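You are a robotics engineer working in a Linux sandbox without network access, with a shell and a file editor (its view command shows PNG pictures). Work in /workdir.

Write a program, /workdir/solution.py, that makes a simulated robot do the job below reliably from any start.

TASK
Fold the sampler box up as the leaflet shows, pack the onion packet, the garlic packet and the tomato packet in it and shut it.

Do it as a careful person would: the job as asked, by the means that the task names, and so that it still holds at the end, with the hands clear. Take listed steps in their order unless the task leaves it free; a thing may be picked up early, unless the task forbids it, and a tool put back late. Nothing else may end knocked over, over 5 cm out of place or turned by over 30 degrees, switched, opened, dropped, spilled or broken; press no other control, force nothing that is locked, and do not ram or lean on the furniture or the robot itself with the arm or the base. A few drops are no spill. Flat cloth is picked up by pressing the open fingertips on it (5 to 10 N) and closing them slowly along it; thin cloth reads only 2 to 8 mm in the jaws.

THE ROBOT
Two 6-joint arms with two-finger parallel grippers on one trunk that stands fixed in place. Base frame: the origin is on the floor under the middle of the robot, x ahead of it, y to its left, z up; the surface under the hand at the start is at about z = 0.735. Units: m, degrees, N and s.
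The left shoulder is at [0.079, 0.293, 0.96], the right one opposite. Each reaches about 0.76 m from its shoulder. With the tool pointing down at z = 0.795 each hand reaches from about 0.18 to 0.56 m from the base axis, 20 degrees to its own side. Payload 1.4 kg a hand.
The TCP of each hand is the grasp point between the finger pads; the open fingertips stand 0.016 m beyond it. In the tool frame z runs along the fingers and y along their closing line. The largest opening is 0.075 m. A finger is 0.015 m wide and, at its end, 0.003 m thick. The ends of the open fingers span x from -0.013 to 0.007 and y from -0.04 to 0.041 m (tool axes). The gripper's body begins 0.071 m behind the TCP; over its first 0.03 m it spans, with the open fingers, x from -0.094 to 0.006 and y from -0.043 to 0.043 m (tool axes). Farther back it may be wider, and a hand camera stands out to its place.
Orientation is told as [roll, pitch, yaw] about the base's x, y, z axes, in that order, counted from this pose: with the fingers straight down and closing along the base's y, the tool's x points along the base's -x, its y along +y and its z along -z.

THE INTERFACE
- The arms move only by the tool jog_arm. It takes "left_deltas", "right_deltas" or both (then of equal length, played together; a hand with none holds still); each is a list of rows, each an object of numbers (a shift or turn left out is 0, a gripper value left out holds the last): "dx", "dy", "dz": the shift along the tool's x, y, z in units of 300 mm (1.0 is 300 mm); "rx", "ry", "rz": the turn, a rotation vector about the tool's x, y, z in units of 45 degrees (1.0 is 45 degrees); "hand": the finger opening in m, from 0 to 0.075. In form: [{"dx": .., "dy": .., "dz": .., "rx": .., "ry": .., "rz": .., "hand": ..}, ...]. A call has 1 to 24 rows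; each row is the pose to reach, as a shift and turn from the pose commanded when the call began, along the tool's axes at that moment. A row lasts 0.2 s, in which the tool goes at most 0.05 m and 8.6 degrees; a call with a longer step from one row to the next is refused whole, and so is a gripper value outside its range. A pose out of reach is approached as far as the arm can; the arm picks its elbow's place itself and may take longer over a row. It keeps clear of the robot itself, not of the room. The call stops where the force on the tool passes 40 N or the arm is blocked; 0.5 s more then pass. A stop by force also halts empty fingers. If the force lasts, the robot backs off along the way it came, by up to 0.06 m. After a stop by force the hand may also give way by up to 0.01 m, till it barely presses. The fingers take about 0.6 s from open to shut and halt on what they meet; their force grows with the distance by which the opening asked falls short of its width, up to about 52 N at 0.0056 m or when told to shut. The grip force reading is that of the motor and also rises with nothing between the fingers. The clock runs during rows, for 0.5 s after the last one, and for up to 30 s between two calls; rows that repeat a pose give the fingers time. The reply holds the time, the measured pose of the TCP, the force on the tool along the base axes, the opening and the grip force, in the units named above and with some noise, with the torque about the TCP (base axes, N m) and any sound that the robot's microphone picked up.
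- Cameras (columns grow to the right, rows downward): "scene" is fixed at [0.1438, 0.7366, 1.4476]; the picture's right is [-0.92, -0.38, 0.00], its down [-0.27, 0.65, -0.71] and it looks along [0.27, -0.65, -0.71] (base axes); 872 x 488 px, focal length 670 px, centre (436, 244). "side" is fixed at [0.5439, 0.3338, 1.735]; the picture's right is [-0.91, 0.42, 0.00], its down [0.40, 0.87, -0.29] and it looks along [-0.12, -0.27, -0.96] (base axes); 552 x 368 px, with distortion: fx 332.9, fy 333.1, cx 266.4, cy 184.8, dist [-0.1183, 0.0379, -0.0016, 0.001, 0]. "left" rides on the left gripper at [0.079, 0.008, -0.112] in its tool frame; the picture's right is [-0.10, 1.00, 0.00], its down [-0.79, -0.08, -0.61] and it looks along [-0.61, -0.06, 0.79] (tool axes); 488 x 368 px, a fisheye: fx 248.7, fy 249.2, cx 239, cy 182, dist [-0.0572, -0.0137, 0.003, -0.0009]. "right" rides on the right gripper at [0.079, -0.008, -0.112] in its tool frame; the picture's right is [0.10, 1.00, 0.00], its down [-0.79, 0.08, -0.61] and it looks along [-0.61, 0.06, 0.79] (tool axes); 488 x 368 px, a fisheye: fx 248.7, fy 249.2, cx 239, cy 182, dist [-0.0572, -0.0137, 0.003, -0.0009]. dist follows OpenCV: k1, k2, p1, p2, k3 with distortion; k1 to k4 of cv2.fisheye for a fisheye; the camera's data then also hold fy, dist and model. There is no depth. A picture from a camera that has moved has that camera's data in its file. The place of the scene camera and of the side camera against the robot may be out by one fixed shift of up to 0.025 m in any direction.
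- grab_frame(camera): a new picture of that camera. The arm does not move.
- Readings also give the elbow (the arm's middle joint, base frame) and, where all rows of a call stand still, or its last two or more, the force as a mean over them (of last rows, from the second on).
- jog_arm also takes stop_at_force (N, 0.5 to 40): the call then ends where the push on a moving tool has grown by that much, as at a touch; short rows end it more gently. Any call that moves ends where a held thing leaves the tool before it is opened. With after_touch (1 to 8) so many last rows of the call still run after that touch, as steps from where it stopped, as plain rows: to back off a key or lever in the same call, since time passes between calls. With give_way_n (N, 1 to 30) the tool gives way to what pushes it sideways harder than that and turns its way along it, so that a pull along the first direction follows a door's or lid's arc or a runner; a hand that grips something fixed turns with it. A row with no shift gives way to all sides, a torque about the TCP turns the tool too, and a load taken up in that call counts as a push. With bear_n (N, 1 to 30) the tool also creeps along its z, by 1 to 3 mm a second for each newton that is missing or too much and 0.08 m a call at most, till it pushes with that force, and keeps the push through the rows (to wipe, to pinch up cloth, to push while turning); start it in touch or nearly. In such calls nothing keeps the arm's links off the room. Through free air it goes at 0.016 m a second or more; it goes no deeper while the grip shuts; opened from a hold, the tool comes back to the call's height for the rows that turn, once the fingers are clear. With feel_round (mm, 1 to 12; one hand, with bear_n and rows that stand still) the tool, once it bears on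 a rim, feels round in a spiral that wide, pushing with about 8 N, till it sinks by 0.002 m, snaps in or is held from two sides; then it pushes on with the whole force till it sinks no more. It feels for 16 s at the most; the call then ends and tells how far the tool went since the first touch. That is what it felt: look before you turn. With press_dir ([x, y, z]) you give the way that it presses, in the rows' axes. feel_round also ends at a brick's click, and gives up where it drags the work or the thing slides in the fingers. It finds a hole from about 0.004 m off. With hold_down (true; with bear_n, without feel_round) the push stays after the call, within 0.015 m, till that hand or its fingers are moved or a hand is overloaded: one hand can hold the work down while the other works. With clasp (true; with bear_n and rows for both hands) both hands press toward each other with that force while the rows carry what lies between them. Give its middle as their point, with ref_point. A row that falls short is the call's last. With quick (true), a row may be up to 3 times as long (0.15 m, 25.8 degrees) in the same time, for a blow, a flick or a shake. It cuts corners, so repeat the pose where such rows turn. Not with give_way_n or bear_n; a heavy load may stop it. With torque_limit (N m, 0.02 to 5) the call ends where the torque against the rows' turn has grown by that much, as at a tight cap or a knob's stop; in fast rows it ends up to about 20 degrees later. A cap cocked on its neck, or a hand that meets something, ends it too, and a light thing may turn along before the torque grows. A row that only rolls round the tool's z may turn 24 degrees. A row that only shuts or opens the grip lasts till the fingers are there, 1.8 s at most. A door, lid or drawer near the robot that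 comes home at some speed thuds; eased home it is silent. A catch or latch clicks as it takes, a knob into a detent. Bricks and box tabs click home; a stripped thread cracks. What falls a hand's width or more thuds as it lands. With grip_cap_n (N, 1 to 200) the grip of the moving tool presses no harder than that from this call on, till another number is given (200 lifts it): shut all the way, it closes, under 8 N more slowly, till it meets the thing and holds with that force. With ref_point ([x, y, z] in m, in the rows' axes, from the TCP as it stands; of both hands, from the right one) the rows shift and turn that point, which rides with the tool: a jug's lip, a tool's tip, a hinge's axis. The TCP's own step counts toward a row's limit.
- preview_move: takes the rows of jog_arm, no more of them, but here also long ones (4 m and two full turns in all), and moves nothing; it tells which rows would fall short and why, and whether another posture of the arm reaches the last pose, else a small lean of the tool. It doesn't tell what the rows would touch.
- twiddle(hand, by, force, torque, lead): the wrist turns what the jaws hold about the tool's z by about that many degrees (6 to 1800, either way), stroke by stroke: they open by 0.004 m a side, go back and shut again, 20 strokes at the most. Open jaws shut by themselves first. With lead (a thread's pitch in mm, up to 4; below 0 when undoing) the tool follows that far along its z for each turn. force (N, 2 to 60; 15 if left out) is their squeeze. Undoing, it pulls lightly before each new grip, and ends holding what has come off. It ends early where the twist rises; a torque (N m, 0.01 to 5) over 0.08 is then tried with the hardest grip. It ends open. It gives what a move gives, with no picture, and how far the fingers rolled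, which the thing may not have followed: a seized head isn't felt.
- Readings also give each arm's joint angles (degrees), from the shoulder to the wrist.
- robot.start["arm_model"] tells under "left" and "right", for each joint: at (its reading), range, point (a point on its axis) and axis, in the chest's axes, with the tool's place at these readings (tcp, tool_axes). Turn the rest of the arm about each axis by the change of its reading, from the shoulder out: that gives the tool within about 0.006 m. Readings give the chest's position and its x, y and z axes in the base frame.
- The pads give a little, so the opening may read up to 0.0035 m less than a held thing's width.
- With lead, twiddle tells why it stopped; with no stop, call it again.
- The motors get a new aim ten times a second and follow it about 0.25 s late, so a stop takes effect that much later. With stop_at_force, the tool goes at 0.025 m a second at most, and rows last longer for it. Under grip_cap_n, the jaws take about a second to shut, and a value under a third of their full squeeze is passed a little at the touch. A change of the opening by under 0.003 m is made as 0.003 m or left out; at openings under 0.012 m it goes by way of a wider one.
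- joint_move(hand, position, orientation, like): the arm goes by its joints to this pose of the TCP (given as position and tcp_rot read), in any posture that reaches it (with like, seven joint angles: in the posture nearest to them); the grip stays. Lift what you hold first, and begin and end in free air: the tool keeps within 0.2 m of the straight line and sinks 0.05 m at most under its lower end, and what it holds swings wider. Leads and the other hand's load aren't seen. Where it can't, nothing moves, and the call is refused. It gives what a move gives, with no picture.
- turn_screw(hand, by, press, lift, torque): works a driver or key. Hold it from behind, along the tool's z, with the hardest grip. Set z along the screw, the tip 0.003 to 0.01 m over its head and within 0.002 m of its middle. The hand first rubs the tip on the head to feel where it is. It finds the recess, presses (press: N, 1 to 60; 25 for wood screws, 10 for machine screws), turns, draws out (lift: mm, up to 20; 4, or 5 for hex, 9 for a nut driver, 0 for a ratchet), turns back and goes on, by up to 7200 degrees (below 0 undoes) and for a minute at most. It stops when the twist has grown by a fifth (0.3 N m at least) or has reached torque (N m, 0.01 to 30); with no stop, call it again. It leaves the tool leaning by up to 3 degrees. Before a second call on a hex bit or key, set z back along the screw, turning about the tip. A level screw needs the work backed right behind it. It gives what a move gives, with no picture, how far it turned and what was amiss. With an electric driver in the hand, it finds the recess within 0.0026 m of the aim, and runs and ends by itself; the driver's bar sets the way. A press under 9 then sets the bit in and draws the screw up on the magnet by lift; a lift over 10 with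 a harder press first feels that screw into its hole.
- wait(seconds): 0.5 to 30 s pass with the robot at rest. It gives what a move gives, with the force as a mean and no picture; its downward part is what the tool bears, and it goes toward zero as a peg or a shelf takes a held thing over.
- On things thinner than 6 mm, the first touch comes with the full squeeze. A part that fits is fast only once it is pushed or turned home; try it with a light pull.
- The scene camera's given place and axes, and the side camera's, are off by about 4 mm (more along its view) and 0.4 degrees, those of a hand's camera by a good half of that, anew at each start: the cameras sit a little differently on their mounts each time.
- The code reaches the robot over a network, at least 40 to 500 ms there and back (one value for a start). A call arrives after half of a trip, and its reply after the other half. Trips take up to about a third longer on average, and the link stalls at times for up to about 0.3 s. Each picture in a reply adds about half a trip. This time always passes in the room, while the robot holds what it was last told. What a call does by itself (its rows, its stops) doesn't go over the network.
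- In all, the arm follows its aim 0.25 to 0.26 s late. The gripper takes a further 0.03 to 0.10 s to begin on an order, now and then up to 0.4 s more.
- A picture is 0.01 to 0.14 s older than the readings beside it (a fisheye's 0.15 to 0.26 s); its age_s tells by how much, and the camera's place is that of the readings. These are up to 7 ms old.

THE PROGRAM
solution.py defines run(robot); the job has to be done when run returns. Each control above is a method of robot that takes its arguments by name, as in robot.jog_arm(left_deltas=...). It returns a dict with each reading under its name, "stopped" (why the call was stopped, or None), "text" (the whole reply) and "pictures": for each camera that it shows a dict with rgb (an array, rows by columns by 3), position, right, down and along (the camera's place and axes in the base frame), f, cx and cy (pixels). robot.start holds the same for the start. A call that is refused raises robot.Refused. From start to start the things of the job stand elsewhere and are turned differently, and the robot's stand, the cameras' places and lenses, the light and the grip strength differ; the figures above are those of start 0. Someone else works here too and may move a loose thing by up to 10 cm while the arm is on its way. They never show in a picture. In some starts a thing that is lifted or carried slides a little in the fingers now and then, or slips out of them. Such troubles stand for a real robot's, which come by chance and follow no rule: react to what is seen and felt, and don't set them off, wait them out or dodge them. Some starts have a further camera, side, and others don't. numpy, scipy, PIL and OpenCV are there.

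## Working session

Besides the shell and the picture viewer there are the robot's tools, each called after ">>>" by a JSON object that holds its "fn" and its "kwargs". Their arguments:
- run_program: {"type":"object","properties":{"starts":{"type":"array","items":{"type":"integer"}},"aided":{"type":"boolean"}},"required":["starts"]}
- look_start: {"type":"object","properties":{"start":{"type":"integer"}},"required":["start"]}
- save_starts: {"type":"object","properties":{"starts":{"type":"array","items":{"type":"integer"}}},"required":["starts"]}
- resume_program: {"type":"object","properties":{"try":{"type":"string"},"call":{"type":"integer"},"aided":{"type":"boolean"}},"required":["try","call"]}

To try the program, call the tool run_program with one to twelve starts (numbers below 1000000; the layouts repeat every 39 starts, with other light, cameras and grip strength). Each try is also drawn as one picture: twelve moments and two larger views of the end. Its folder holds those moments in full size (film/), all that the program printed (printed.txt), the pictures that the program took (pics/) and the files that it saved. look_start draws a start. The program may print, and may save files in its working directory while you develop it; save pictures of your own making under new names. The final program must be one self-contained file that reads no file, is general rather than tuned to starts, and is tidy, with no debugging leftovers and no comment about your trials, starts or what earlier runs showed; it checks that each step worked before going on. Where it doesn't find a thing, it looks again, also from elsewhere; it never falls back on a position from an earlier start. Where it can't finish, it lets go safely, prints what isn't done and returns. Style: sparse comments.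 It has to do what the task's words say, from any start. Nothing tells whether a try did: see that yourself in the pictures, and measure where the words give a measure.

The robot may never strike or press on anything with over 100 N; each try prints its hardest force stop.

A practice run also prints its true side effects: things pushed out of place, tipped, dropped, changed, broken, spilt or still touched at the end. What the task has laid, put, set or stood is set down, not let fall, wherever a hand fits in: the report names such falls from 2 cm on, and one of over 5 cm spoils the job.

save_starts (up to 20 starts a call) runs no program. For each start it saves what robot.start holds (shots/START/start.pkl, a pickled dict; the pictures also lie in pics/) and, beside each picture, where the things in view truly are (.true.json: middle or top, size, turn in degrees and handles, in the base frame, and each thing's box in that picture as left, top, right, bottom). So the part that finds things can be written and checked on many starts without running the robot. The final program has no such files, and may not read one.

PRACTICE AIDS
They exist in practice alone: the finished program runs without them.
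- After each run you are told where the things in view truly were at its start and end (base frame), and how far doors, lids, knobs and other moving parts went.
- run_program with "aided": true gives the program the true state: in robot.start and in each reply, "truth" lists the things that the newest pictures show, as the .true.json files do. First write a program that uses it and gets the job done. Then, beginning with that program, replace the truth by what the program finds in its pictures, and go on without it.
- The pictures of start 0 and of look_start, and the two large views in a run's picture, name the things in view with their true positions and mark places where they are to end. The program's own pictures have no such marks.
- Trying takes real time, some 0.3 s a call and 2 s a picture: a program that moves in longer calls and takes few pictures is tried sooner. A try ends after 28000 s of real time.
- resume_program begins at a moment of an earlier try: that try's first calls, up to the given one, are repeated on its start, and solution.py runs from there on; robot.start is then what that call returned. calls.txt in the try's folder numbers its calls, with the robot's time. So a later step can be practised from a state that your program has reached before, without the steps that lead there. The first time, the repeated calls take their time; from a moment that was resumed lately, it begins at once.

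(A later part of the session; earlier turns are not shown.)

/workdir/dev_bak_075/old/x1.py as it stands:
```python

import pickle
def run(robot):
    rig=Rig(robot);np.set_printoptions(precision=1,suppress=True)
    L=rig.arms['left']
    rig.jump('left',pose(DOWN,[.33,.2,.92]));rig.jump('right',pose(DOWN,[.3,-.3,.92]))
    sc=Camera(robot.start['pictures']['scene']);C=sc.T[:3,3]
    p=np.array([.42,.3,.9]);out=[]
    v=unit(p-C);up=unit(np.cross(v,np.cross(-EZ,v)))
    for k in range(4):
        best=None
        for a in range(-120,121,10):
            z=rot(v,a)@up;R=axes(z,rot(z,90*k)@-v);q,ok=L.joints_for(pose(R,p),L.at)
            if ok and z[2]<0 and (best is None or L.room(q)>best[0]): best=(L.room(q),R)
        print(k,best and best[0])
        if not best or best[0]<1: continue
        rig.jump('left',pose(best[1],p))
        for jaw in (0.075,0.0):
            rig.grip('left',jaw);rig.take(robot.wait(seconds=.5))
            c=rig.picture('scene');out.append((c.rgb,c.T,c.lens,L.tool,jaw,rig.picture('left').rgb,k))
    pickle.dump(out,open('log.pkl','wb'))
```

```bash
cd /workdir/dev; cat d_moves.py
```

```text
# ---------------------------------------------------------------- strokes
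# A stroke is a list of Legs. It is laid out for a box at the origin, and begins and ends in free air.

class Leg(list):
    """Ways that are run in one go. `rest`: seconds to stay after them; `finds`: the range in which the opening must
    then lie; `unless(rig, arm)`: whether to leave them out; `firm`: press harder, by up to that many newtons, or
    softer, until the hand is where it should be."""

    def __init__(self, ways, rest=0, finds=None, unless=None, firm=0, **options):
        super().__init__(ways)
        self.rest, self.finds, self.unless, self.firm, self.options = rest, finds, unless, firm, options


def leaning(frame, yaw, out=0, side=0):
    """Tool axes for fingers that point down a frame's z, with the hand leaning toward its y and its x."""
    turn = np.radians(yaw)
    return frame[:3, :3] @ axes([-np.tan(np.radians(side)), -np.tan(np.radians(out)), -1], [np.cos(turn), np.sin(turn), 0])


def tipped(R, point, local=TIP):
    return pose(R, point - R @ local)


def standing(R, point, jaw=0.0):
    """Tool pose with the fingertips over a point and the lowest of them at its height."""
    T = tipped(R, point)
    return shifted(T, EZ * (point[2] - carry(T, skin(jaw))[..., 2].min(-1))[..., None])


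def touching(R, point, direction, jaw=0.0, finger=0):
    """Tool pose at which a fingertip, or both, coming along a direction meet a point."""
    tips = skin(jaw, finger)[skin(jaw, finger)[:, 2] > 0.01] @ R.T
    weights = np.exp((tips @ direction - (tips @ direction).max()) / 0.0005)
    return pose(R, point - weights @ tips / weights.sum())


def fingertip(jaw, finger):
    return TIP + EY * finger * jaw / 2


class Nip:
    """One fingertip stands on the card behind a crease while the other finger draws the panel up toward it."""

    def __init__(self, box, name, R, spot, stand):
        self.box, self.name, self.R, self.stand = box, name, R, stand
        self.C = box.crease(name)
        self.finger, self.foot = -int(np.sign(R[:, 1] @ self.C[:3, 1])), carry(self.C, [spot, -stand, HALF])

    def way(self, jaw, lean, angle, down, inward=0, lift=0, **more):
        jaw = round(min(jaw, 0.075), 4)
        tip = fingertip(jaw, self.finger)
        T = tipped(rot(self.C[:3, 0], lean) @ self.R, self.foot, tip)
        T[2, 3] += self.foot[2] - carry(T, skin(jaw, self.finger))[:, 2].min()
        force = -down * EZ - inward * self.C[:3, 1]
        return Way(T, jaw, force, self.box.bent({self.name: angle}), tip, torque=self.C[:3, 0] * lift * jaw, **more)

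    def stroke(self, lean, lift, legs):
        angle, last, tip = self.box.angles[self.name], legs[-1][-1], fingertip(0.075, self.finger)
        touch = self.way(0.075, lean, angle, 3, 0, 0.4 * lift, speed=0.015)
        opened = Way(tipped(last.T[:3, :3], carry(last.T, last.at), tip), 0.075, -6 * EZ, last.box, tip)
        return [Leg([touch.free(0.014 * EZ)], speed=0.1), Leg([touch, self.way(0.075, lean, angle, 14, 0, 1.5 * lift)], speed=0.08), *legs,
                Leg([opened, touch.but(torque=0, speed=None), touch.free(0.014 * EZ)], speed=0.1, turn=50, squeeze=200)]


def break_crease(box, name, R, spot):
    """A lying panel is caught by its edge, and rises as the hand leans over."""
    depth, long = PANELS[name].depth, name in ('lid flap', 'inner wall')
    nip, ways = Nip(box, name, R, spot, 0.066 - depth), []
    catch = [nip.way(0.066, -2.6, 0, 14, 2, -5, order=0.057), nip.way(0.066, -2.6, 0, 22, 5, -4, order=0.054)]
    for angle, share in ((5, 0.6), (15, 1), (25, 0.8), (35, 0.3), (43, 0.1)):
        x, z = nip.stand + depth * np.cos(np.radians(angle)), depth * np.sin(np.radians(angle)) - 2 * HALF
        ways.append(nip.way(np.hypot(x, z), np.degrees(np.arctan2(z, x)), angle, 21 - angle / 12, 5, share * (7 if long else 4.5), order=0.054))
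    return nip.stroke(-2.3, -3.3, [Leg(catch, squeeze=15 if long else 12, closing=0.015), Leg(ways, turn=18)])


def fold_over(box, name, R, spot, top, lean=0.66):
    """The pad gets behind a raised panel, and the closing jaws lay it over unless its edge would jam on the pad."""
    depth, rest, long = PANELS[name].depth, np.radians(box.angles[name]), name in ('lid flap', 'inner wall')
    first = np.interp(box.angles[name], [35, 80], [-0.04, 0.25])
    stand = min(0.05, (0.069 - depth * np.cos(rest - first)) / np.cos(first))
    last = np.arcsin(min(lean, 0.62 * depth / stand))
    nip, grasp, ways = Nip(box, name, R, spot, stand), depth * np.sin(rest - first) - stand * np.sin(first), []
    for lean in np.linspace(first, last, 5):
        across = np.arcsin(min(0.9, (grasp + stand * np.sin(lean)) / depth))
        jaw = stand * np.cos(lean) + depth * np.cos(across)
        ways.append(nip.way(jaw, np.degrees(lean), np.degrees(lean + across), 18, 2.5, 1, order=jaw - 0.006))
    legs = [Leg(ways, speed=0.05, turn=20, squeeze=11 if long else 8, closing=0.03)]
    if across > 0.93:
        angle = np.radians(top)
        jaw = (HALF + stand * np.sin(angle) + 0.0035 * np.cos(angle)) / np.sin(angle - last) - 0.001
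        final = nip.way(jaw, np.degrees(last), top, 17, 2.5) if stand > 0.8 * depth else ways[-1].but(order=jaw)
        legs.append(Leg([final], rest=3, squeeze=16 if long else 12, closing=0.03))
    return nip.stroke(np.degrees(first), -1.0 * (first < 0), legs)


def nips(stroke, box, name, *more):
    C = box.crease(name)
    return [((side / 40) ** 2 + abs(spot) * 3, stroke(box, name, leaning(C, yaw, 0, side), spot, *more))
            for yaw in (0, 180) for side in (0, -12, 12, -24, 24) for spot in ((0,) if 'wing' in name else (0, -0.025, 0.025))]


def grasp(box, name, point, tilt, flip):
    """Tool pose that has a panel between the pads at a point of the blank, the fingers tilted off the panel's way down."""
    panel = PANELS[name]
    down = -(PANELS[panel.parent] if 'ear' in name else panel).out
    along = rot(EZ, tilt) @ down
    return box.frames[name] @ pose(axes(along, flip * np.cross(EZ, along)), mm(*point, 0))


def leading(ways, jaws, squeeze, back=(), **options):
    """Take a panel at the first Way, lead it through the others and then through `back`, and let go."""
    def gripping(ways):
        return [way.but(jaw=0.003, order=0) for way in ways]
    first, last = ways[0].free().but(jaw=jaws[0]), [*ways, *back][-1].free().but(jaw=jaws[1])
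    return [Leg([first.free(0.04 * EZ)], speed=0.1), Leg([first]), Leg(gripping([first]), 1, (0.001, 0.014), squeeze=squeeze),
            Leg(gripping(ways[1:]), 1 if back else 0, **options), *([Leg(gripping(back))] if back else []),
            Leg([last, last, last.free(0.035 * EZ)], speed=0.1, squeeze=200)]


def twist_ear(box, name, radius, tilts, flip, top):
    side, s, f = PANELS[name].parent, np.sign(PANELS[name].hinge[0]), PANELS[name].out[1]
    ways, states = [], np.linspace((87, box.angles[name], tilts[0]), (87, top, tilts[1]), 9)
    states[0, 0] = max(box.angles[side], 76)
    for lean, angle, tilt in states:
        bent = box.bent({side: lean, name: angle})
        ways.append(Way(grasp(bent, name, (s * 129, f * (65.7 + radius)), s * f * tilt, flip), box=bent))
    ways[0].box = box
    return leading(ways, (0.036, 0.022), 15, [w for w in ways[::-1] if w.box.angles[name] > 0.6 * top - 5])


def push_ear(box, name, R, top):
    """Closed fingers lead an ear round its crease, and back again until it is at rest."""
    side, s, f = PANELS[name].parent, np.sign(PANELS[name].hinge[0]), PANELS[name].out[1]
    finger = (skin(0) - TIP) @ R.T
    finger = finger[finger[:, 2] < 0.024]
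    middle = finger[finger[:, 2] > 0.018].mean(0) * [1, 1, 0]

    def way(angle, off=0.0):
        bent = box.bent({side: np.interp(angle, [0, 60, 120], [max(box.angles[side], 80), 88, 87]), name: angle})
        F = bent.frames[name]
        point, n = carry(F, mm(s * 130, f * 101, -1.5)), unit(-F[:3, 2] * [1, 1, 0])
        point[2] = TABLE + 0.024
        return Way(tipped(R, point - middle + n * (off - ((finger - middle) @ n).min())), box=bent)
    rest = box.angles[name]
    start, end = way(rest, 0.012), way(0.6 * top - 5, 0.008)
    return [Leg([start.free(0.035 * EZ)], speed=0.1), Leg([start]), Leg([way(a) for a in np.linspace(rest, top, 9)], 1, speed=0.05),
            Leg([way(a) for a in np.linspace(top, 0.6 * top - 5, 4)[1:-1]] + [end, end.free(0.035 * EZ)], speed=0.08)]


def lift_front(box, spot, tilt, flip, upright):
    """The raised inner wall is gripped and carried along until the front wall stands."""
    def way(front, slope, push):
        bent = box.bent({'front wall': front, 'wall top': slope - front, 'inner wall': 0})
        T, F = grasp(bent, 'inner wall', (spot, -155), tilt, flip), bent.frames['front wall']
        return Way(T, force=F[:3, 2] * push, box=bent, at=carry(inv(T) @ F, mm(spot, -116, 0)))
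    start = box.angles['front wall']
    ways = [way(front, np.interp(front, [start, start + 20], [max(box.slope('inner wall'), 70), upright]), 5 * (front > start))
            for front in np.linspace(start, 90, 8)]
    return leading(ways, (0.04, 0.035), 25, [way(50, upright - 15, 0)], speed=0.05)


def hanging(box):
    return box.slope('inner wall') - box.angles['front wall'] > 80


def roll_front(box, spot, side, yaw):
    """One finger pushes the inner wall up, over and down; then the jaws close on both walls and draw the tabs down.
    Where the inner wall already hangs over, the other finger first pushes the front wall up, and in the end the hand
    tips along the wall until its heel presses on the wall's top."""
    C = box.crease('front wall')
    finger, heel = -int(np.sign(leaning(C, yaw)[:, 1] @ C[:3, 1])), -np.sign(leaning(C, yaw)[0, 0])
    spot -= 42 * heel * hanging(box)

    def way(front, top, inner, radius, lean, jaw=None, inward=0, down=0, off=0, **more):
        bent = box.bent({'front wall': front, 'wall top': top, 'inner wall': inner})
        point = carry(bent.frames['inner wall'], mm(spot, -123 - radius, -1.5 - off))
        jaw = round(point[1] + 0.0705, 4) if jaw is None else jaw
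        R, tip = rot(C[:3, 0], -lean) @ leaning(C, yaw, 0, side), fingertip(jaw, finger)
        return Way(tipped(R, point, tip), jaw, inward * EY - down * EZ, bent, tip, **more)

    def shove(front, lean, jaw=0.075):
        bent = box.bent({'front wall': front})
        R, tip = rot(C[:3, 0], -lean) @ leaning(C, yaw, 0, side), fingertip(jaw, -finger)
        return Way(tipped(R, carry(bent.frames['front wall'], mm(spot, -106, -2.5)), tip), jaw, 4 * EY, bent, tip)

    def heeled(z, force, tilt=31):
        T = tipped(rot(EY, heel * tilt) @ leaning(C, yaw), mm(heel * 77, -65.5, z + 11) + TABLE * EZ, HEEL)
        return Way(T, 0.01, -force * EZ, box.bent(dict.fromkeys(NAMES, 0)), HEEL, order=0)

    def closed(rig, arm):
        return 0.004 < arm.opening < 0.012

    def clicked(rig, arm):
        return rig.clicks
    front, top, wide = box.angles['front wall'], box.slope('inner wall') - box.angles['front wall'], 0 if hanging(box) else 0.012
    over = [way(89, 92, 10, 32, 5, 0.048 + wide, 1, 6), way(89, 95, 22, 32, 3, 0.045 + wide, 0, 6), way(89, 95, 36, 32, 0, 0.045 + wide, -2, 6)]
    down = [way(89, 96, 52, 32, 0, 0.04 + wide / 2, -4, 5), way(89, 96, 60, 33, 0, 0.035, -4, 5)]
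    high, middle, low = (way(90, 90, 90, radius, 0, order=0) for radius in (32, 37, 42))
    lower = [leg for w in (middle, low) for leg in (Leg([w.but(force=-13 * EZ), w], unless=closed, squeeze=7), Leg([w], 1, unless=closed, squeeze=200))]
    clear, drawn = way(90, 90, 90, 33, 0, 0.03, off=10), low.but(force=-25 * EZ)
    if hanging(box):
        start, lean = shove(front, 30).free(-0.018 * EY), np.interp(top, [80, 120], [36, 22])
        up = [shove(front, 30), shove(max(front, 70), 30), shove(89, lean), shove(89, lean, 0.055)]
        over = [w for w in over if w.box.slope('inner wall') > top + 98] or over[-1:]
        end = [Leg([high], 0, (0.004, 0.014), squeeze=8), Leg([heeled(63, 2, 27), heeled(57, 5)], turn=20),
               Leg([heeled(55, 24)], 1, speed=0.03), Leg([heeled(57, 0)])]
        clear = heeled(57, 0).but(jaw=0.026, order=None)
    else:
        start = way(front, top, 0, 22, 26, 0.05, off=24)
        up = [way(front, top, 0, 22, 26, 0.05), way(max(front + 4, 62), top + 8, 2, 22, 22, 0.05, 1), way(80, max(top + 12, 50), 5, 24, 16, 0.05, 1.5, 1),
              way(88, max(top + 14, 62), 6, 28, 10, 0.055, 1.5, 3), way(89, max(top + 16, 75), 9, 32, 7, 0.06, 1.5, 4)]
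        again = [Leg([low, high], unless=clicked), Leg([high], 1, unless=clicked, squeeze=200), Leg([drawn], 1, unless=clicked, squeeze=13)]
        end = [Leg([drawn], 1, (0.004, 0.014), squeeze=11), *again, Leg([low])]
    return [Leg([start.free(0.04 * EZ)], speed=0.1), Leg([start]), Leg(up, speed=0.04), Leg(over, firm=4, speed=0.04),
            Leg(down, firm=4, speed=0.04), Leg([way(90, 96, 60, 33, 0, None, -1, 1, order=0)], 1, speed=0.03, squeeze=14, closing=0.03),
            Leg([high], 0.5, speed=0.03, squeeze=28), Leg([high] * 4, 1, squeeze=200), *lower, *end,
            Leg([clear, clear, clear.free(0.045 * EZ)], speed=0.1, squeeze=200)]


def press(box, R, point, force):
    way = Way(standing(R, point + TABLE * EZ), box=box)
    return [Leg([way.free(0.015 * EZ)], speed=0.1), Leg([way.but(force=-3 * EZ, speed=0.015)]), Leg([way.but(force=-force * EZ)], 0.5),
            Leg([way, way.free(0.02 * EZ)])]


def lift_lid(box, name, top, tilts, flip):
    """The lid is lifted by a wing, and the back wall with it."""
    s, ways = np.sign(PANELS[name].hinge[0]), []
    for angle, tilt in np.linspace((box.angles['back wall'], tilts[0]), (top, tilts[1]), 10):
        bent = box.bent({'back wall': angle})
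        ways.append(Way(grasp(bent, name, (s * 120, 193), s * tilt, flip), force=2 * bent.frames['lid'][:3, 2], box=bent))
    return leading(ways, (0.04, 0.035), 15, [w.free() for w in ways[::-1] if w.box.angles['back wall'] > 0.55 * top - 9])


def behind_lid(box, R, spot, back, lid, push=0.0, off=0.0, jaw=0.0, **more):
    """The foremost finger bears on the lid from behind: on its far edge, and farther down its face as it leans over."""
    bent, finger = box.bent({'back wall': back, 'lid': lid}), -int(np.sign(R[1, 1])) if jaw else 0
    F, P, tip = bent.frames['lid'], skin(jaw, finger) @ R.T, fingertip(jaw, finger)
    if back + lid > 80:
        point = carry(F, mm(spot, np.interp(back + lid, [105, 145] if lid < 40 else [100, 128], [209, 175]), -1.5) - off * EZ)
        return Way(touching(R, point, F[:3, 2], jaw, finger), jaw, push * F[:3, 2], bent, tip, **more)
    edge = carry(F, mm(spot, 244, -1.5))
    T = tipped(R, edge, tip)
    T[1:3, 3] = edge[1] + off - P[P[:, 2] < P[:, 2].min() + 0.035, 1].min(), max(edge[2] - 0.035, TABLE + 0.01) - P[:, 2].min()
    return Way(T, jaw, -push * EY, bent, tip, **more)


def push_back(box, R, spot):
    """Closed fingers push the lid on until the back wall stands."""
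    back, lid = box.angles['back wall'], box.angles['lid']
    start, end = behind_lid(box, R, spot, back, lid, off=0.036), behind_lid(box, R, spot, 42, 5, off=0.025)
    return [Leg([start.free(0.045 * EZ)], speed=0.1), Leg([start]),
            Leg([behind_lid(box, R, spot, b, l, 2) for b, l in np.linspace((back, lid), (90, 16), 8)], 1.5, speed=0.05),
            Leg([behind_lid(box, R, spot, b, 8) for b in (80, 66, 52)] + [end, end.free(0.045 * EZ)])]


def drag(box, R, point, shifts):
    """The card follows a pressing fingertip by about four fifths of its way."""
    first = Way(standing(R, point + TABLE * EZ), box=box)
    ways = [Way(shifted(first.T, d / 0.8), 0, 4 * unit(shifts[-1]) - 13 * EZ, Box(shifted(box.T, d), box.angles)) for d in shifts[1:]]
    return [Leg([first.free(0.015 * EZ)], speed=0.1), Leg([first.but(force=-3 * EZ, speed=0.015), first.but(force=-13 * EZ)]),
            Leg(ways, speed=0.05), Leg([ways[-1].free(), ways[-1].free(0.02 * EZ)])]


def taking(yaw, tilt, skew=0, side=0):
    """Tool pose on a packet, in axes at the middle of its underside with x across it."""
    return standing(rot(EZ, skew) @ rot(EY, side) @ rot(EX, tilt) @ leaning(np.eye(4), yaw), mm(0, 0, 3 - abs(side) / 4), 0.052)


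def lay_packet(box, grip, yaw, slot, stacked):
    """The outer packets go down on the floor; the middle one as far as the fingers can follow it between them."""
    def way(x, z):
        return Way(pose(rot(EY, -slot / 7) @ rot(EZ, yaw), mm(x, 8, 3 + z) + TABLE * EZ) @ grip, 0.052, box=box, order=0)
    entry, depth = 0.85 * slot, 19 if stacked else 3 if abs(slot) > 30 else 9
    loose = way(slot, depth + 2).but(jaw=0.056, order=None)
    return [Leg([way(entry, 58)], speed=0.08), Leg([way(entry, 25)]), Leg([way(slot, max(14, depth)), way(slot, depth)], speed=0.03),
            Leg([loose, loose, loose.free(mm(-slot / 12, 0, 48))], speed=0.04)]


def shut_lid(box, spot, side, yaw):
    """One hand lays the lid over, its other finger behind the back wall, and in the end presses it down.
    The second hand backs the box at first; then it bears on the flap and leads it in behind the front wall."""
    back, lid, flap = (box.angles[name] for name in ('back wall', 'lid', 'lid flap'))
    leans = [20, 36, 42, 36, 24] if lid < 30 else [45, 58, 49, 34, 24]

    def way(back, lid, push, aid=None, jaw=0.075, off=0.0):
        R = leaning(np.eye(4), yaw, np.interp(back + lid, [100, 130, 140, 160, 180], leans), side)
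        way = behind_lid(box.bent({'lid flap': 95} if lid > 65 else {}), R, spot, back, lid, push, off, jaw, aid=aid)
        return way.but(force=way.force - 0.85 * aid[2][1] * EY) if aid else way

    def at(y, z):
        return mm(0, y, z) + TABLE * EZ, EY, np.zeros(3)

    def on_flap(lid, flap, push, off=0.0):
        F = box.bent({'back wall': 88, 'lid': lid, 'lid flap': flap}).frames['lid flap']
        return carry(F, mm(0, 273, -1.5 - off)), F[:3, 2], push * F[:3, 2]

    def holding(*aids):
        return [way(88, 64, 2.5, aid, 0.066) for aid in aids]
    if lid < 30:
        over = [way(b, l, 1.5) for b, l in np.linspace((back, lid), (88, max(lid, 2)), 4)] + [way(88, l, 2.5) for l in (12, 24, 36, 50) if l > lid]
        held = way(88, 64, 3)
    else:
        over = [way(b, l, 1.5) for b, l in np.linspace((back, lid), (max(back, 69), 59), 3)]
        over += [way(b, 58, 0, jaw=0.066).but(force=-5 * EY) for b in (74, 82, 90) if b > back]
        held = way(88, 64, 3, jaw=0.066)
    start, inside, away = way(back, lid, 0, off=0.024 if lid < 30 else 0.016), on_flap(80, 104, 4), at(-100, 72)
    last = way(90, 90, 0, away)
    return [Leg([start.free(0.05 * EZ)], speed=0.1), Leg([start]), Leg(over, speed=0.05), Leg([held], firm=3, speed=0.04),
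            Leg(holding(at(-104, 50), at(-104, 100), on_flap(63, flap, 0, 8)), speed=0.1),
            Leg(holding(on_flap(64, flap, 0.5), on_flap(65, flap + 12, 2), on_flap(66, 92, 3.5), on_flap(67, 108, 4)), firm=5, speed=0.03),
            Leg(holding(on_flap(73, 108, 4), inside), firm=5, speed=0.02),
            Leg([way(88, 72, 2, inside, 0.064), way(88, 80, 7, inside, 0.063)], firm=5, speed=0.03),
            Leg([way(88, 82, 7, at(-68, 58), 0.063), way(88, 86, 7, away), way(88, 92, 9, away)], 1, speed=0.03),
            Leg([last, last.but(T=shifted(last.T, mm(0, 20, 35)))], speed=0.03)]
```

```bash
cd /workdir/dev; cat g_job.py; cat x1.py; cat m0.py; cat t38.py
```

```text
# ---------------------------------------------------------------- the job

EARS = [name for name in NAMES if 'ear' in name]
WINGS = [name for name in NAMES if 'wing' in name]
SLOTS = (-60, 60, 0)


class Job(Crew):
    def mishap(self, trouble):
        """Get clear after a stroke has broken off; unless the card merely slid off the fingers, another is tried next."""
        if 'left the tool' not in str(trouble):
            self.setbacks.append(self.box.place)
        self.recover()

    def attempt(self, tasks, spans, tallest=()):
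        """Do whichever of the tasks goes best and see what came of it. spans(name) tells what that may have moved,
        `tallest` the angles at which the card would be most in the way."""
        task = None
        try:
            task = self.prepare(tasks)
            self.perform(task)
            self.box = self.box.bent(dict(tallest))
        except Trouble as trouble:
            self.mishap(trouble)
        self.measure(spans(task.name) if task else {})

    def bend(self, goals, make, spans, tries):
        """Work on creases until each of them rests beyond its goal."""
        def lack():
            return {name: goal - self.bend_of(name) for name, goal in goals.items() if self.bend_of(name) < goal}
        self.setbacks = []
        for _ in range(tries):
            before, setbacks = lack(), len(self.setbacks)
            if not before:
                return
            self.attempt([make(name) for name in before], spans)
            if len(lack()) < len(before) or sum(lack().values()) < sum(before.values()) - 2.5:
                self.setbacks = []
            elif len(self.setbacks) == setbacks:
                self.setbacks.append(self.box.place)
        if lack():
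            raise Trouble('the %s will not stay folded' % min(lack()))

    def bend_of(self, name):
        return self.box.slope(name) if name == 'inner wall' else self.box.angles[name]

    def upward(self, name):
        return {name: (max(self.box.angles[name] - 20, -5), 112)}

    def fold_sides(self):
        self.bend({'left side': 78, 'right side': 78}, lambda name: nip_task(self.box, name, 160), self.upward, 24)

    def fold_ears(self, names=EARS, back=60):
        self.bend({name: 60 if 'front' in name else back for name in names}, lambda name: ear_task(self.box, name, 135 if 'front' in name else 170),
                  lambda name: {PANELS[name].parent: (65, 95), **self.upward(name)}, 3 * len(names) + 6)

    def lock_front(self):
        self.bend({'inner wall': 55}, lambda name: nip_task(self.box, name, 138), lambda name: self.upward('wall top'), 18)
        spans = {'left side': (65, 95), 'right side': (65, 95), 'front wall': (0, 95), 'wall top': (0, 185)}
        for _ in range(12):
            if self.box.angles['front wall'] < 28:
                self.attempt([lift_task(self.box)], lambda name: {**spans, 'front wall': (0, 66), 'wall top': (0, 100)})
                continue
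            self.attempt([roll_task(self.box)], lambda name: spans)
            if self.box.angles['front wall'] > 78:
                break
        else:
            raise Trouble('the front wall will not stay up')
        self.box = self.box.bent({**dict.fromkeys(STANDING, 90)})
        self.setbacks = []
        for _ in range(4):
            self.attempt([click_task(self.box)], lambda name: {})
            if self.rig.clicks:
                break
        self.measure({'front wall': (20, 95), 'wall top': (60, 185)})
        if self.box.angles['front wall'] < 78:
            raise Trouble('the front wall is not locked')
        self.box = self.box.bent({**dict.fromkeys(STANDING, 90)})

    def tuck_back_ears(self):
        self.fold_ears([name for name in EARS if 'back' in name], 85)

    def fold_lid_edges(self):
        self.bend({**dict.fromkeys(WINGS, 85), 'lid flap': 50}, lambda name: nip_task(self.box, name, 105 if name == 'lid flap' else 170), self.upward, 18)

    def raise_back(self):
        self.bend({'back wall': 34}, lambda name: back_task(self.box), lambda name: {'back wall': (0, 70), 'lid': (-12, 25)}, 8)

    def take(self, name, task):
        """Grip a packet and lift it. Gives the Way at which it was gripped."""
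        hand, packet = task.hands[0], self.packets[name]
        self.travel(**{hand: Way(shifted(packet @ task.take, 0.08 * EZ), 0.073), other(hand): Way(self.parks[other(hand)], 0.075)})
        cams = [self.rig.picture(hand)]
        seen = {n: find_packet(cams, n, known[:3, 3], 0.05, 0.0015, known[2, 3]) for n, known in self.packets.items()}
        found, score = seen.pop(name)
        across, along, _ = carry(inv(found), packet[:3, 3])
        if score < 0.36 or abs(across) > 0.025 or gap(found, packet)[1] > 15:
            raise Trouble('the %s packet is not where it was' % name)
        shift, jaw = straddle(found, [T for T, score in seen.values() if score > 0.45])
        way = Way(shifted(found @ task.take, shift + found[:3, 1] * (along - np.clip(along, -0.012, 0.012))), jaw)
        self.rig.move(0.08, **{hand: [way.free(0.035 * EZ)]})
        self.arms[hand].learn()
        self.rig.move(0.05, **{hand: [way]})
        way = way.but(jaw=0.052, order=0)
        self.rig.move(squeeze=10, **{hand: [way]})
        self.rig.rest(0.5)
        if not self.holds_packet(hand):
            raise Trouble('the %s hand missed the %s packet' % (hand, name))
        self.rig.move(0.08, **{hand: [way.free(0.1 * EZ)]})
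        return way

    def holds_packet(self, hand):
        return 0.044 < self.arms[hand].opening < 0.055

    def stow(self, name, misses):
        """Carry a packet to the freest place in the box; if that fails, lay it back where it came from."""
        taken = self.packed.values()
        slot = max(SLOTS, key=lambda slot: min([50] + [abs(slot - x) for x in taken]))
        tasks = pack_tasks(self, self.packets[name], slot, any(abs(slot - x) < 44 for x in taken))
        task = self.prepare(tasks[misses // 2 % max(len(tasks), 1):])
        hand, way = task.hands[0], self.take(name, task)
        self.laden = hand
        try:
            self.perform(task)
            self.packets[name] = shifted(self.box.T, self.box.T[:3, 0] * slot / 1000)
        except Trouble:
            self.rig.rest(1)
            if self.holds_packet(hand):
                self.recover()
                self.travel(**{hand: way.free(0.1 * EZ)})
                self.rig.move(0.05, **{hand: [way, way.but(jaw=0.073, order=None), Way(shifted(way.T, 0.07 * EZ), 0.073)]})
            raise
        finally:
            self.laden = None

    def pack(self):
        for name in list(self.packets):
            self.setbacks = []
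            for misses in range(9):
                self.track(name)
                if name in self.packed:
                    break
                try:
                    self.stow(name, misses)
                except Trouble as trouble:
                    self.mishap(trouble)
                self.measure({})
            else:
                raise Trouble('the %s packet is not in the box' % name)

    def shut(self):
        self.setbacks = []
        for _ in range(6):
            self.attempt([shut_task(self.box)], lambda name: {'back wall': (22, 92), 'lid': (-6, 100), 'lid flap': (0, 100)}, {'back wall': 60, 'lid': 56})
            if self.box.slope('lid') > 171:
                return
        raise Trouble('the lid will not stay shut')

    def steps(self):
        return [self.survey, self.fold_sides, self.fold_ears, self.lock_front, self.tuck_back_ears, self.fold_lid_edges, self.raise_back, self.pack, self.shut]
def main(robot):
    crew=resume(robot);VERBOSE[0]=1
    spans = {'left side': (65, 95), 'right side': (65, 95), 'front wall': (0, 95), 'wall top': (0, 185)}
    for _ in range(2):
        crew.attempt([roll_task(crew.box)], lambda name: spans)
        if crew.box.angles['front wall']>78: break
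    print(astr(tangles()))
def main(robot):
    chain(Job(robot))
import pickle,sys,glob,numpy as np
for d in sorted(sum([glob.glob('/workdir/runs/%s_start*'%r) for r in sys.argv[1:]],[])):
    try: s,LOG,C=pickle.load(open(d+'/log.pkl','rb'))[:3]
    except Exception: continue
    TT={};o=[];n=0
    for e in LOG:
        r=e['r'];TT.update({t['name']:t for t in r.get('truth',[])})
        if 'sampler box inner wall' not in TT: continue
        F,T,I=(TT['sampler box '+k]['now'] for k in ('front wall','wall top','inner wall'))
        ck='click' in r['text'] and 'heard' in r['text']
        if F>80 and T+I>160:
            h=min(('left','right'),key=lambda h:abs(r[h+'_opening']-.01)+(r[h+'_opening']<.002))
            o.append('%.1f/%.0f'%(r[h+'_opening']*1e3,r[h+'_grip_force'])+'*'*ck);n+=1
            if ck or n>13: break
    if o: print(d.split('/')[-1],*o)
```

```bash
cd /workdir/dev; cat f_crew.py
```

```text
# ---------------------------------------------------------------- getting about

VIEWS = ((0, 0.2, (0, 0)), (70, 0.13, (5, 15)), (-70, 0.13, (5, -15)), (0, 0.11, (20, 0)))


def facing(arm, point):
    """Axes over a point with y toward the arm's foot and z up."""
    y = unit(np.r_[arm.points[0, :2] - point[:2], 0])
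    return pose(np.column_stack([np.cross(y, EZ), y, EZ]), point)


class Crew:
    """Both hands at the table: where things are, and how the arms get about between them."""

    def __init__(self, robot):
        self.rig = Rig(robot)
        self.arms = self.rig.arms
        self.box = self.table = self.laden = None
        self.packets, self.packed, self.extra, self.setbacks = {}, {}, {}, []
        self.parks = {h: pose(rot(EZ, s * 5) @ DOWN, (0.3, s * 0.33, TABLE + 0.24)) for h, s in zip(HANDS, (1, -1))}

    def room_for(self, hand, T, jaw):
        """Clearances of an arm in free air: from the table, its joints' limits, tall things and the card, and that of its load."""
        spare, spheres = limb(self.arms[hand], T, jaw)
        rooms = [(spheres[..., 9:, :] @ [0, 0, 1, -1]).min(-1) - TABLE - 0.03, (spare - 3) / 800]
        if self.table:
            rooms.append(self.table.overhead(spheres))
        if self.box:
            rooms.append(arm_off_card(self.box, T, jaw, spheres) - 0.008)
        if hand == self.laden:
            rooms.append(off_card(self.box, carry(T, TIP[None]), 0.06))
        return np.stack(rooms, -1)

    def stops(self, hand, start, end):
        """Joint angles at which an arm may halt: the two ends, its park, and each end lifted, swung out and drawn in."""
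        arm = self.arms[hand]
        park = posture(arm, self.parks[hand])[0] - arm.offset
        stops = [start, end, park]
        for q in (start, end):
            lifted, spare, _ = posture(arm, shifted(arm.fk(q), 0.07 * EZ))
            stops += [lifted] * int(spare > 3) + [q + np.radians([swing, -14, 0, 6, 0, 0]) for swing in (0, -25)] + [np.r_[q[0], park[1:4], q[4:]]]
        return np.array(stops[:2] + [np.clip(q, arm.limits[:, 0] + 0.08, arm.limits[:, 1] - 0.08) for q in stops[2:]])

    def route(self, stops, jaws, barred):
        """The shortest clear row of stops for both arms."""
        @lru_cache(maxsize=None)
        def leg(k, i, j):
            arm = self.arms[HANDS[k]]
            T = arm.fk(np.linspace(stops[k][i], stops[k][j], 20) + arm.offset)
            room = self.room_for(HANDS[k], T, jaws[k])
            return limb(arm, T, jaws[k])[1], (room > np.minimum(0, np.minimum(room[0] * (i < 2), room[-1] * (j < 2))) - 0.002).all()
        left, right = (np.abs(s[:, None] - s).max(-1) for s in stops)
        left, right = left[:, None, :, None], right[None, :, None, :]
        length = np.maximum(left, right) + 0.2 * (left + right)
        least = min(0.03, *(apart(leg(0, i, i)[0][0], leg(1, i, i)[0][0]) for i in (0, 1))) - 0.003
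        queue, done = [(0, 0, [(0, 0)], True)], set()
        while queue:
            _, cost, route, checked = heapq.heappop(queue)
            here = route[-1]
            if here in done:
                continue
            if not checked:
                (A, free_a), (B, free_b) = (leg(k, route[-2][k], here[k]) for k in (0, 1))
                between = apart(A, B)
                if free_a and free_b and between.min() > least and route[-2:] not in barred:
                    cost += 30 * np.maximum(0.07 - between, 0).mean()
                    heapq.heappush(queue, (cost + length[here][1, 1], cost, route, True))
            elif here == (1, 1):
                return route
            else:
                done.add(here)
                for node, step in np.ndenumerate(length[here] + cost + 0.1):
                    heapq.heappush(queue, (step + length[node][1, 1], step, route + [node], False))
        raise Trouble('no clear way for the arms')

    def travel(self, **goals):
        """Bring hands to Ways in free air, round each other and over the card."""
        arms, barred = list(self.arms.values()), []
        if self.box and any(hand_off_card(self.box, way.T, way.jaw) < -0.001 for way in goals.values()):
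            raise Trouble('the box is in the way')
        ends = [arm.reaching(goals[h].T, posture(arm, goals[h].T)[0]) if h in goals else arm.q_goal for h, arm in self.arms.items()]
        grips = [goals[h].grip if h in goals and h != self.laden else arm.jaw for h, arm in self.arms.items()]
        stops = [self.stops(arm.name, arm.q_goal, end) for arm, end in zip(arms, ends)]

        def along(route, k, shares):
            return [stops[k][a[k]] + (stops[k][b[k]] - stops[k][a[k]]) * s for a, b in zip(route, route[1:]) for s in shares(a, b)]

        def allowed(route):
            shares = np.linspace(0, 1, 24 // (len(route) - 1) + 1)[1:]
            return self.rig.allowed(**{arm.name: [Way(arm.fk(q + arm.offset)) for q in along(route, k, lambda a, b: shares)] for k, arm in enumerate(arms)})

        def eased(a, b):
            span = max(np.abs((stops[k][b[k]] - stops[k][a[k]]) * [14, 14, 11, 8.5, 8.5, 8.5]).max() for k in (0, 1))
            s = np.linspace(0, 1, int(span) + 3)[1:]
            return s + 0.6 * s * (1 - s) * (2 * s - 1)
        while True:
            route = self.route(stops, [max(arm.opening, grip) for arm, grip in zip(arms, grips)], barred)
            if allowed(route):
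                break
            if len(barred) > 7:
                raise Trouble('no clear way for the arms')
            end = next((n for n in range(2, len(route)) if not allowed(route[:n])), len(route))
            barred.append(route[end - 2:end])
        for arm in arms:
            arm.lag = LAG.copy()
        self.rig.follow({arm.name: [(q, grips[k], np.zeros(6)) for q in along(route, k, eased)] for k, arm in enumerate(arms)})

    def park(self):
        self.travel(**{h: Way(self.parks[h], 0.075) for h in HANDS})

    def recover(self):
        """Open the hands unless one carries a packet, draw them off whatever they touch, and park them."""
        for h, arm in self.arms.items():
            for step in range(5):
                low = arm.tool[2, 3] < TABLE + 0.13
                with contextlib.suppress(Trouble):
                    if low and step == 0 and 0.0015 < arm.opening < 0.07 and h != self.laden:
                        self.rig.move(0.08, squeeze=200, **{h: [Way(arm.tool, min(arm.opening + 0.02 + 0.05 * (arm.opening > 0.014), 0.075))] * 2})
                    elif low and step:
                        way = Way(arm.tool, arm.jaw)
                        self.rig.move(0.08, **{h: [way.back(0.04) if self.rig.allowed(**{h: [way.back(0.04)]}) else way.free(0.03 * EZ)]})
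        for _ in range(3):
            with contextlib.suppress(Trouble):
                self.park()
                break
        for h, arm in self.arms.items():
            if not arm.synced or gap(arm.tool, self.parks[h])[0] > 0.05:
                with contextlib.suppress(Trouble):
                    self.rig.jump(h, shifted(self.parks[h], 0.01 * EZ))

    # ------------------------------------------------------------ looking

    def viewpoint(self, hand, point, roll=0, height=0.17, lean=(0, 0), avoid=None):
        """A pose in easy reach from which a hand's camera has the point well in its picture."""
        arm = self.arms[hand]
        frame = facing(arm, point)
        options = []
        for back, out, rise in itertools.product(np.arange(0, 0.4, 0.02), (0, 12, 24), (0, 0.05)):
            R = leaning(frame, 90 + roll, lean[0] + out, lean[1])
            options.append((back + out / 300 + 2 * rise, pose(R, point + (height + rise) * EZ + (back + 0.3 * height - 0.03) * frame[:3, 1])))
        T = np.array([T for _, T in options])
        spare, spheres = limb(arm, T, 0.075)
        room = self.room_for(hand, T, 0.075).min(-1)
        score = np.minimum(spare, 12) / 20 - [c for c, _ in options] + 10 * np.minimum(room - 0.01, 0) - (room < 0)
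        if avoid is not None:
            score += 20 * np.minimum(apart(spheres, avoid) - 0.07, 0)
        return Way(T[score.argmax()], 0.075)

    def gaze(self, point, hands=HANDS, **how):
        """Pictures of a point from the hands, which go where they see it; the nearer hand has the first choice."""
        goals, avoid = {h: Way(self.parks[h], 0.075) for h in HANDS}, None
        for h in sorted(hands, key=lambda h: np.linalg.norm(self.arms[h].points[0] - point)):
            if len(hands) == 1:
                avoid = limb(self.arms[other(h)], self.parks[other(h)], 0.075)[1]
            view = self.viewpoint(h, point, avoid=avoid, **how)
            spheres = limb(self.arms[h], view.T, 0.075)[1]
            if avoid is None or apart(spheres, avoid) > 0.06:
                goals[h], avoid = view, spheres
        try:
            self.travel(**goals)
        except Trouble:
            self.recover()
        return [self.rig.picture(h) for h in hands]

    def survey(self):
        """Find the blank, and take from views of it how the arms and cameras truly stand."""
        rig, arms = self.rig, list(self.arms.values())
        for h, arm in self.arms.items():
            rig.jump(h, shifted(arm.tool, 0.01 * EZ))
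        near = [rig.picture(h) for h in HANDS]
        self.park()
        for _ in range(3):
            fixed, cams = [[rig.picture(c)] for c in rig.cameras], []
            self.box = locate(near + [shots[0] for shots in fixed], Box.lying(0.4, 0.1, 0), range(-180, 180, 6), 0.6)
            for h in HANDS:
                for roll, height, lean in VIEWS:
                    cams += self.gaze(carry(self.box.T, mm(0, 50, 0)), [h], roll=roll, height=height, lean=lean)
                for c, shots in zip(rig.cameras, fixed):
                    shots.append(rig.picture(c))
            cams = [max(shots, key=lambda cam: support([cam], self.box)[1] * (1.3 if cam is shots[0] else 1)) for shots in fixed] + cams
            self.box = fit(cams, self.box, reaches=(24, 16, 10, 6, 4, 3, 2, 2), sway=(0.0015, 0.005), arms=arms)
            if min(agreement(cams[-4:], self.box), agreement(cams[-8:-4], self.box)) > 0.6:
                break
            for arm in arms:
                arm.offset, arm.seat = np.zeros(6), np.eye(4)
            self.park()
            near = [rig.picture(h) for h in HANDS]
        else:
            raise Trouble('the blank is not to be seen')
        rig.places = {c: cam.T for c, cam in zip(rig.cameras, cams)}
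        self.packets = {name: find_packet(cams, name, (0.48, -0.15), 0.36, 0.004)[0] for name in PACKETS}
        self.packets = {name: self.seek(name) for name in PACKETS}
        self.table = map_table(cams, self.box, self.packets.values())

    def seek(self, name):
        """Where a packet lies: looked for where it was, then all over the table from several places."""
        spots = [self.packets[name][:3, 3], self.box.T[:3, 3], *(np.array([0.45, y, TABLE]) for y in (-0.3, -0.1, 0.1, 0.3))]
        for spot, roll in zip(spots * 2, [0] * len(spots) + [60] * len(spots)):
            cams = self.gaze(spot, ['left' if spot[1] > 0.05 else 'right'], roll=roll)
            packet, score = find_packet(cams, name, spot, 0.16)
            if score > 0.45:
                if self.table is None or self.table.at(self.table.tray, packet[:3, 3]):
                    return packet
                return find_packet(cams, name, packet[:3, 3], 0.03, height=TABLE + 0.002)[0]
        raise Trouble('the %s packet is not to be seen' % name)

    def track(self, name):
        """Find a packet, and note how far along the box it lies or else where it is on the table."""
        packet = self.packets[name] = self.seek(name)
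        x, y, _ = carry(inv(self.box.T), packet[:3, 3])
        if abs(x) < 0.082 and abs(y - 0.003) < 0.042:
            self.packed[name] = 1000 * x
            del self.packets[name]
        elif self.box.cast(packet[:3, 3] + EZ, packet[None, :3, 3]).min() == np.inf:
            self.table.add(tray_under([packet]))

    def mind_packets(self):
        """Bring the map up to date with the packets that lie outside the box."""
        if self.packets:
            cams = self.gaze(np.mean([packet[:3, 3] for packet in self.packets.values()], 0), ['right'])
        for name, known in list(self.packets.items()):
            packet, score = find_packet(cams, name, known[:3, 3], 0.03)
            if score < 0.35 or gap(packet, known)[0] > 0.015:
                self.track(name)

    def measure(self, spans):
        """Find the box anew, with the creases that may have moved within their spans."""
        cams, height = [self.rig.picture(c) for c in HANDS], max(0.17, self.box.cloud()[:, 2].max() - TABLE + 0.075)
        for roll in (0, 50, -50):
            cams += self.gaze(self.box.cloud(list(spans) or ['floor']).mean(0) * [1, 1, 0] + TABLE * EZ, roll=roll, height=height)
            cams += [self.rig.picture(c) for c in self.rig.cameras]
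            share, box = read_box(cams, self.box, spans)
            if share < 0.75:
                moved = locate(cams[-2 - len(self.rig.cameras):], box, box.place[2] + np.arange(-42, 43, 6), 0.18 + abs(roll) / 300)
                share, box = max((share, box), read_box(cams, moved, spans), key=lambda found: found[0])
            if share > 0.6:
                self.box = box
                return
            cams = []
        raise Trouble('the box is not to be made out')

    # ------------------------------------------------------------ running strokes

    def ill_luck(self, place):
        """How often the present step has failed with the box at or near a place."""
        return sum(np.exp(-np.sum((shift_to(failed, place) / [0.06, 0.06, 25]) ** 2)) for failed in self.setbacks)

    def approach(self, task):
        """Bring the hands over the start of the best stroke, and aim it by a last look."""
        trusted = False
        for _ in range(8):
            G, options = planar(self.box.place), task.options(self, self.box.place, 4)
            if not options:
                break
            _, hand, i, hold = options[int(self.ill_luck(self.box.place) + 0.5) % len(options)]
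            helper = Way(self.parks[other(hand)], 0.075) if hold is None else Way(shifted(G @ hold, 0.06 * EZ))
            try:
                self.travel(**{hand: task.strokes[i][0][0].moved(G).free(0.045 * EZ), other(hand): helper})
            except Trouble:
                self.setbacks.append(self.box.place)
                self.recover()
                continue
            share, box = read_box([self.rig.picture(c) for c in (hand, 'scene')], self.box, {})
            if share < 0.6 and not trusted:
                self.measure({})
                trusted = gap(G, planar(self.box.place))[0] < 0.01
                continue
            self.box = box
            distance, angle = gap(G, planar(box.place))
            if distance + angle / 300 > 0.02:
                continue
            G, paths = planar(box.place), []
            for leg in task.strokes[i]:
                paths.append({hand: [way.moved(G) for way in leg]})
                if hold is not None:
                    paths[-1][other(hand)] = [task.holds.beside(hold, way).moved(G) for way in leg]
            whole = {h: [way for path in paths for way in path[h]] for h in paths[0]}
            if self.rig.allowed(**{h: [ways[0].free(0.012 * EZ), *ways[::len(ways) // 22 + 1], ways[-1].free(0.035 * EZ)] for h, ways in whole.items()}):
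                return hand, task.strokes[i], paths
            self.setbacks.append(self.box.place)
        raise Trouble('no way to get at the %s' % task.name)

    def perform(self, task):
        hand, legs, paths = self.approach(task)
        off = self.box.T[:3, :3] @ task.holds.off if task.holds else 0
        self.rig.move(**legs[0].options, **{h: [ways[0] if h == hand else ways[0].free(off)] for h, ways in paths[0].items()})
        for h, (way,) in paths[0].items():
            self.arms[h].learn()
            if h != hand:
                self.rig.move(0.08, **{h: [way.but(force=0.2 * way.force, speed=0.015), way]})
        for leg, path in zip(legs[1:], paths[1:]):
            if not (leg.unless and leg.unless(self.rig, self.arms[hand])):
                self.run(hand, leg, path, task.persist)
        self.rig.move(0.12, **{h: [ways[-1].free(z * EZ) for z in ((0.015, 0.035) if h == hand else (0, 0.06))] for h, ways in paths[-1].items()})
        if not self.arms[hand].synced:
            self.recover()

    def run(self, hand, leg, path, persist):
        pushes = {hand: -EZ, **({other(hand): unit(path[other(hand)][-1].force)} if leg[-1].aid else {})}
        self.extra = {h: self.extra.get(h, 0) * bool(leg.firm) for h in pushes}

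        def follow(first, retries=3 * persist):
            more = {h: self.extra[h] * pushes[h] if h in pushes else 0 for h in path}
            try:
                self.rig.move(**{'speed': 0.06, **leg.options}, **{h: [w.but(force=w.force + more[h]) for w in ways[first:]] for h, ways in path.items()})
            except Trouble as trouble:
                if not retries or 'left the tool' not in str(trouble):
                    raise
                follow(max(first, np.argmin([gap(way.T, self.arms[hand].tool)[0] for way in path[hand]])), retries - 1)
        follow(0)
        for _ in range(4 if leg.firm else 0):
            short = {h: (carry(path[h][-1].T, path[h][-1].at) - carry(self.arms[h].tool, path[h][-1].at)) @ pushes[h] for h in pushes}
            extra = {h: np.clip(self.extra[h] + 190 * short[h], -max(path[h][-1].force @ pushes[h], 0), leg.firm)
                     for h in pushes if not -0.004 < short[h] < 0.003}
            if all(abs(extra[h] - self.extra[h]) < 0.3 for h in extra):
                break
            self.extra.update(extra)
            follow(len(leg) - 1)
        if leg.rest:
            self.rig.rest(leg.rest)
        if leg.finds and not leg.finds[0] < self.arms[hand].opening < leg.finds[1]:
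            raise Trouble('the %s hand missed its grip' % hand)

    def slide(self, target):
        """Bring the box to a place, or a part of the way there; tells whether there was a way."""
        route = route_to(self.table, self.box, target)
        for count in (9, 7, 5, 3) if route is not None else ():
            task = slide_task(self.box, route[:count])
            if task.options(self, self.box.place):
                self.perform(task)
                self.box = Box.lying(*route[count - 1], self.box.angles)
                self.measure({})
                return count
        return 0

    def prepare(self, tasks):
        """The task that goes best, after the box has been brought to where one goes well."""
        if not tasks:
            raise Trouble('it is out of reach')
        for good in (0.9, 1.3, 1.8, 2.5):
            now = min(task.cost(self, self.box.place) for task in tasks) + self.ill_luck(self.box.place) / 4
            if now < good:
                break
            for n, place in zip(range(12), stations(self, tasks, min(now - 0.15, 2.4))):
                if n == 0 and good == 0.9:
                    self.mind_packets()
                if self.slide(place):
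                    break
            else:
                break
        return min(tasks, key=lambda task: task.cost(self, self.box.place))
```

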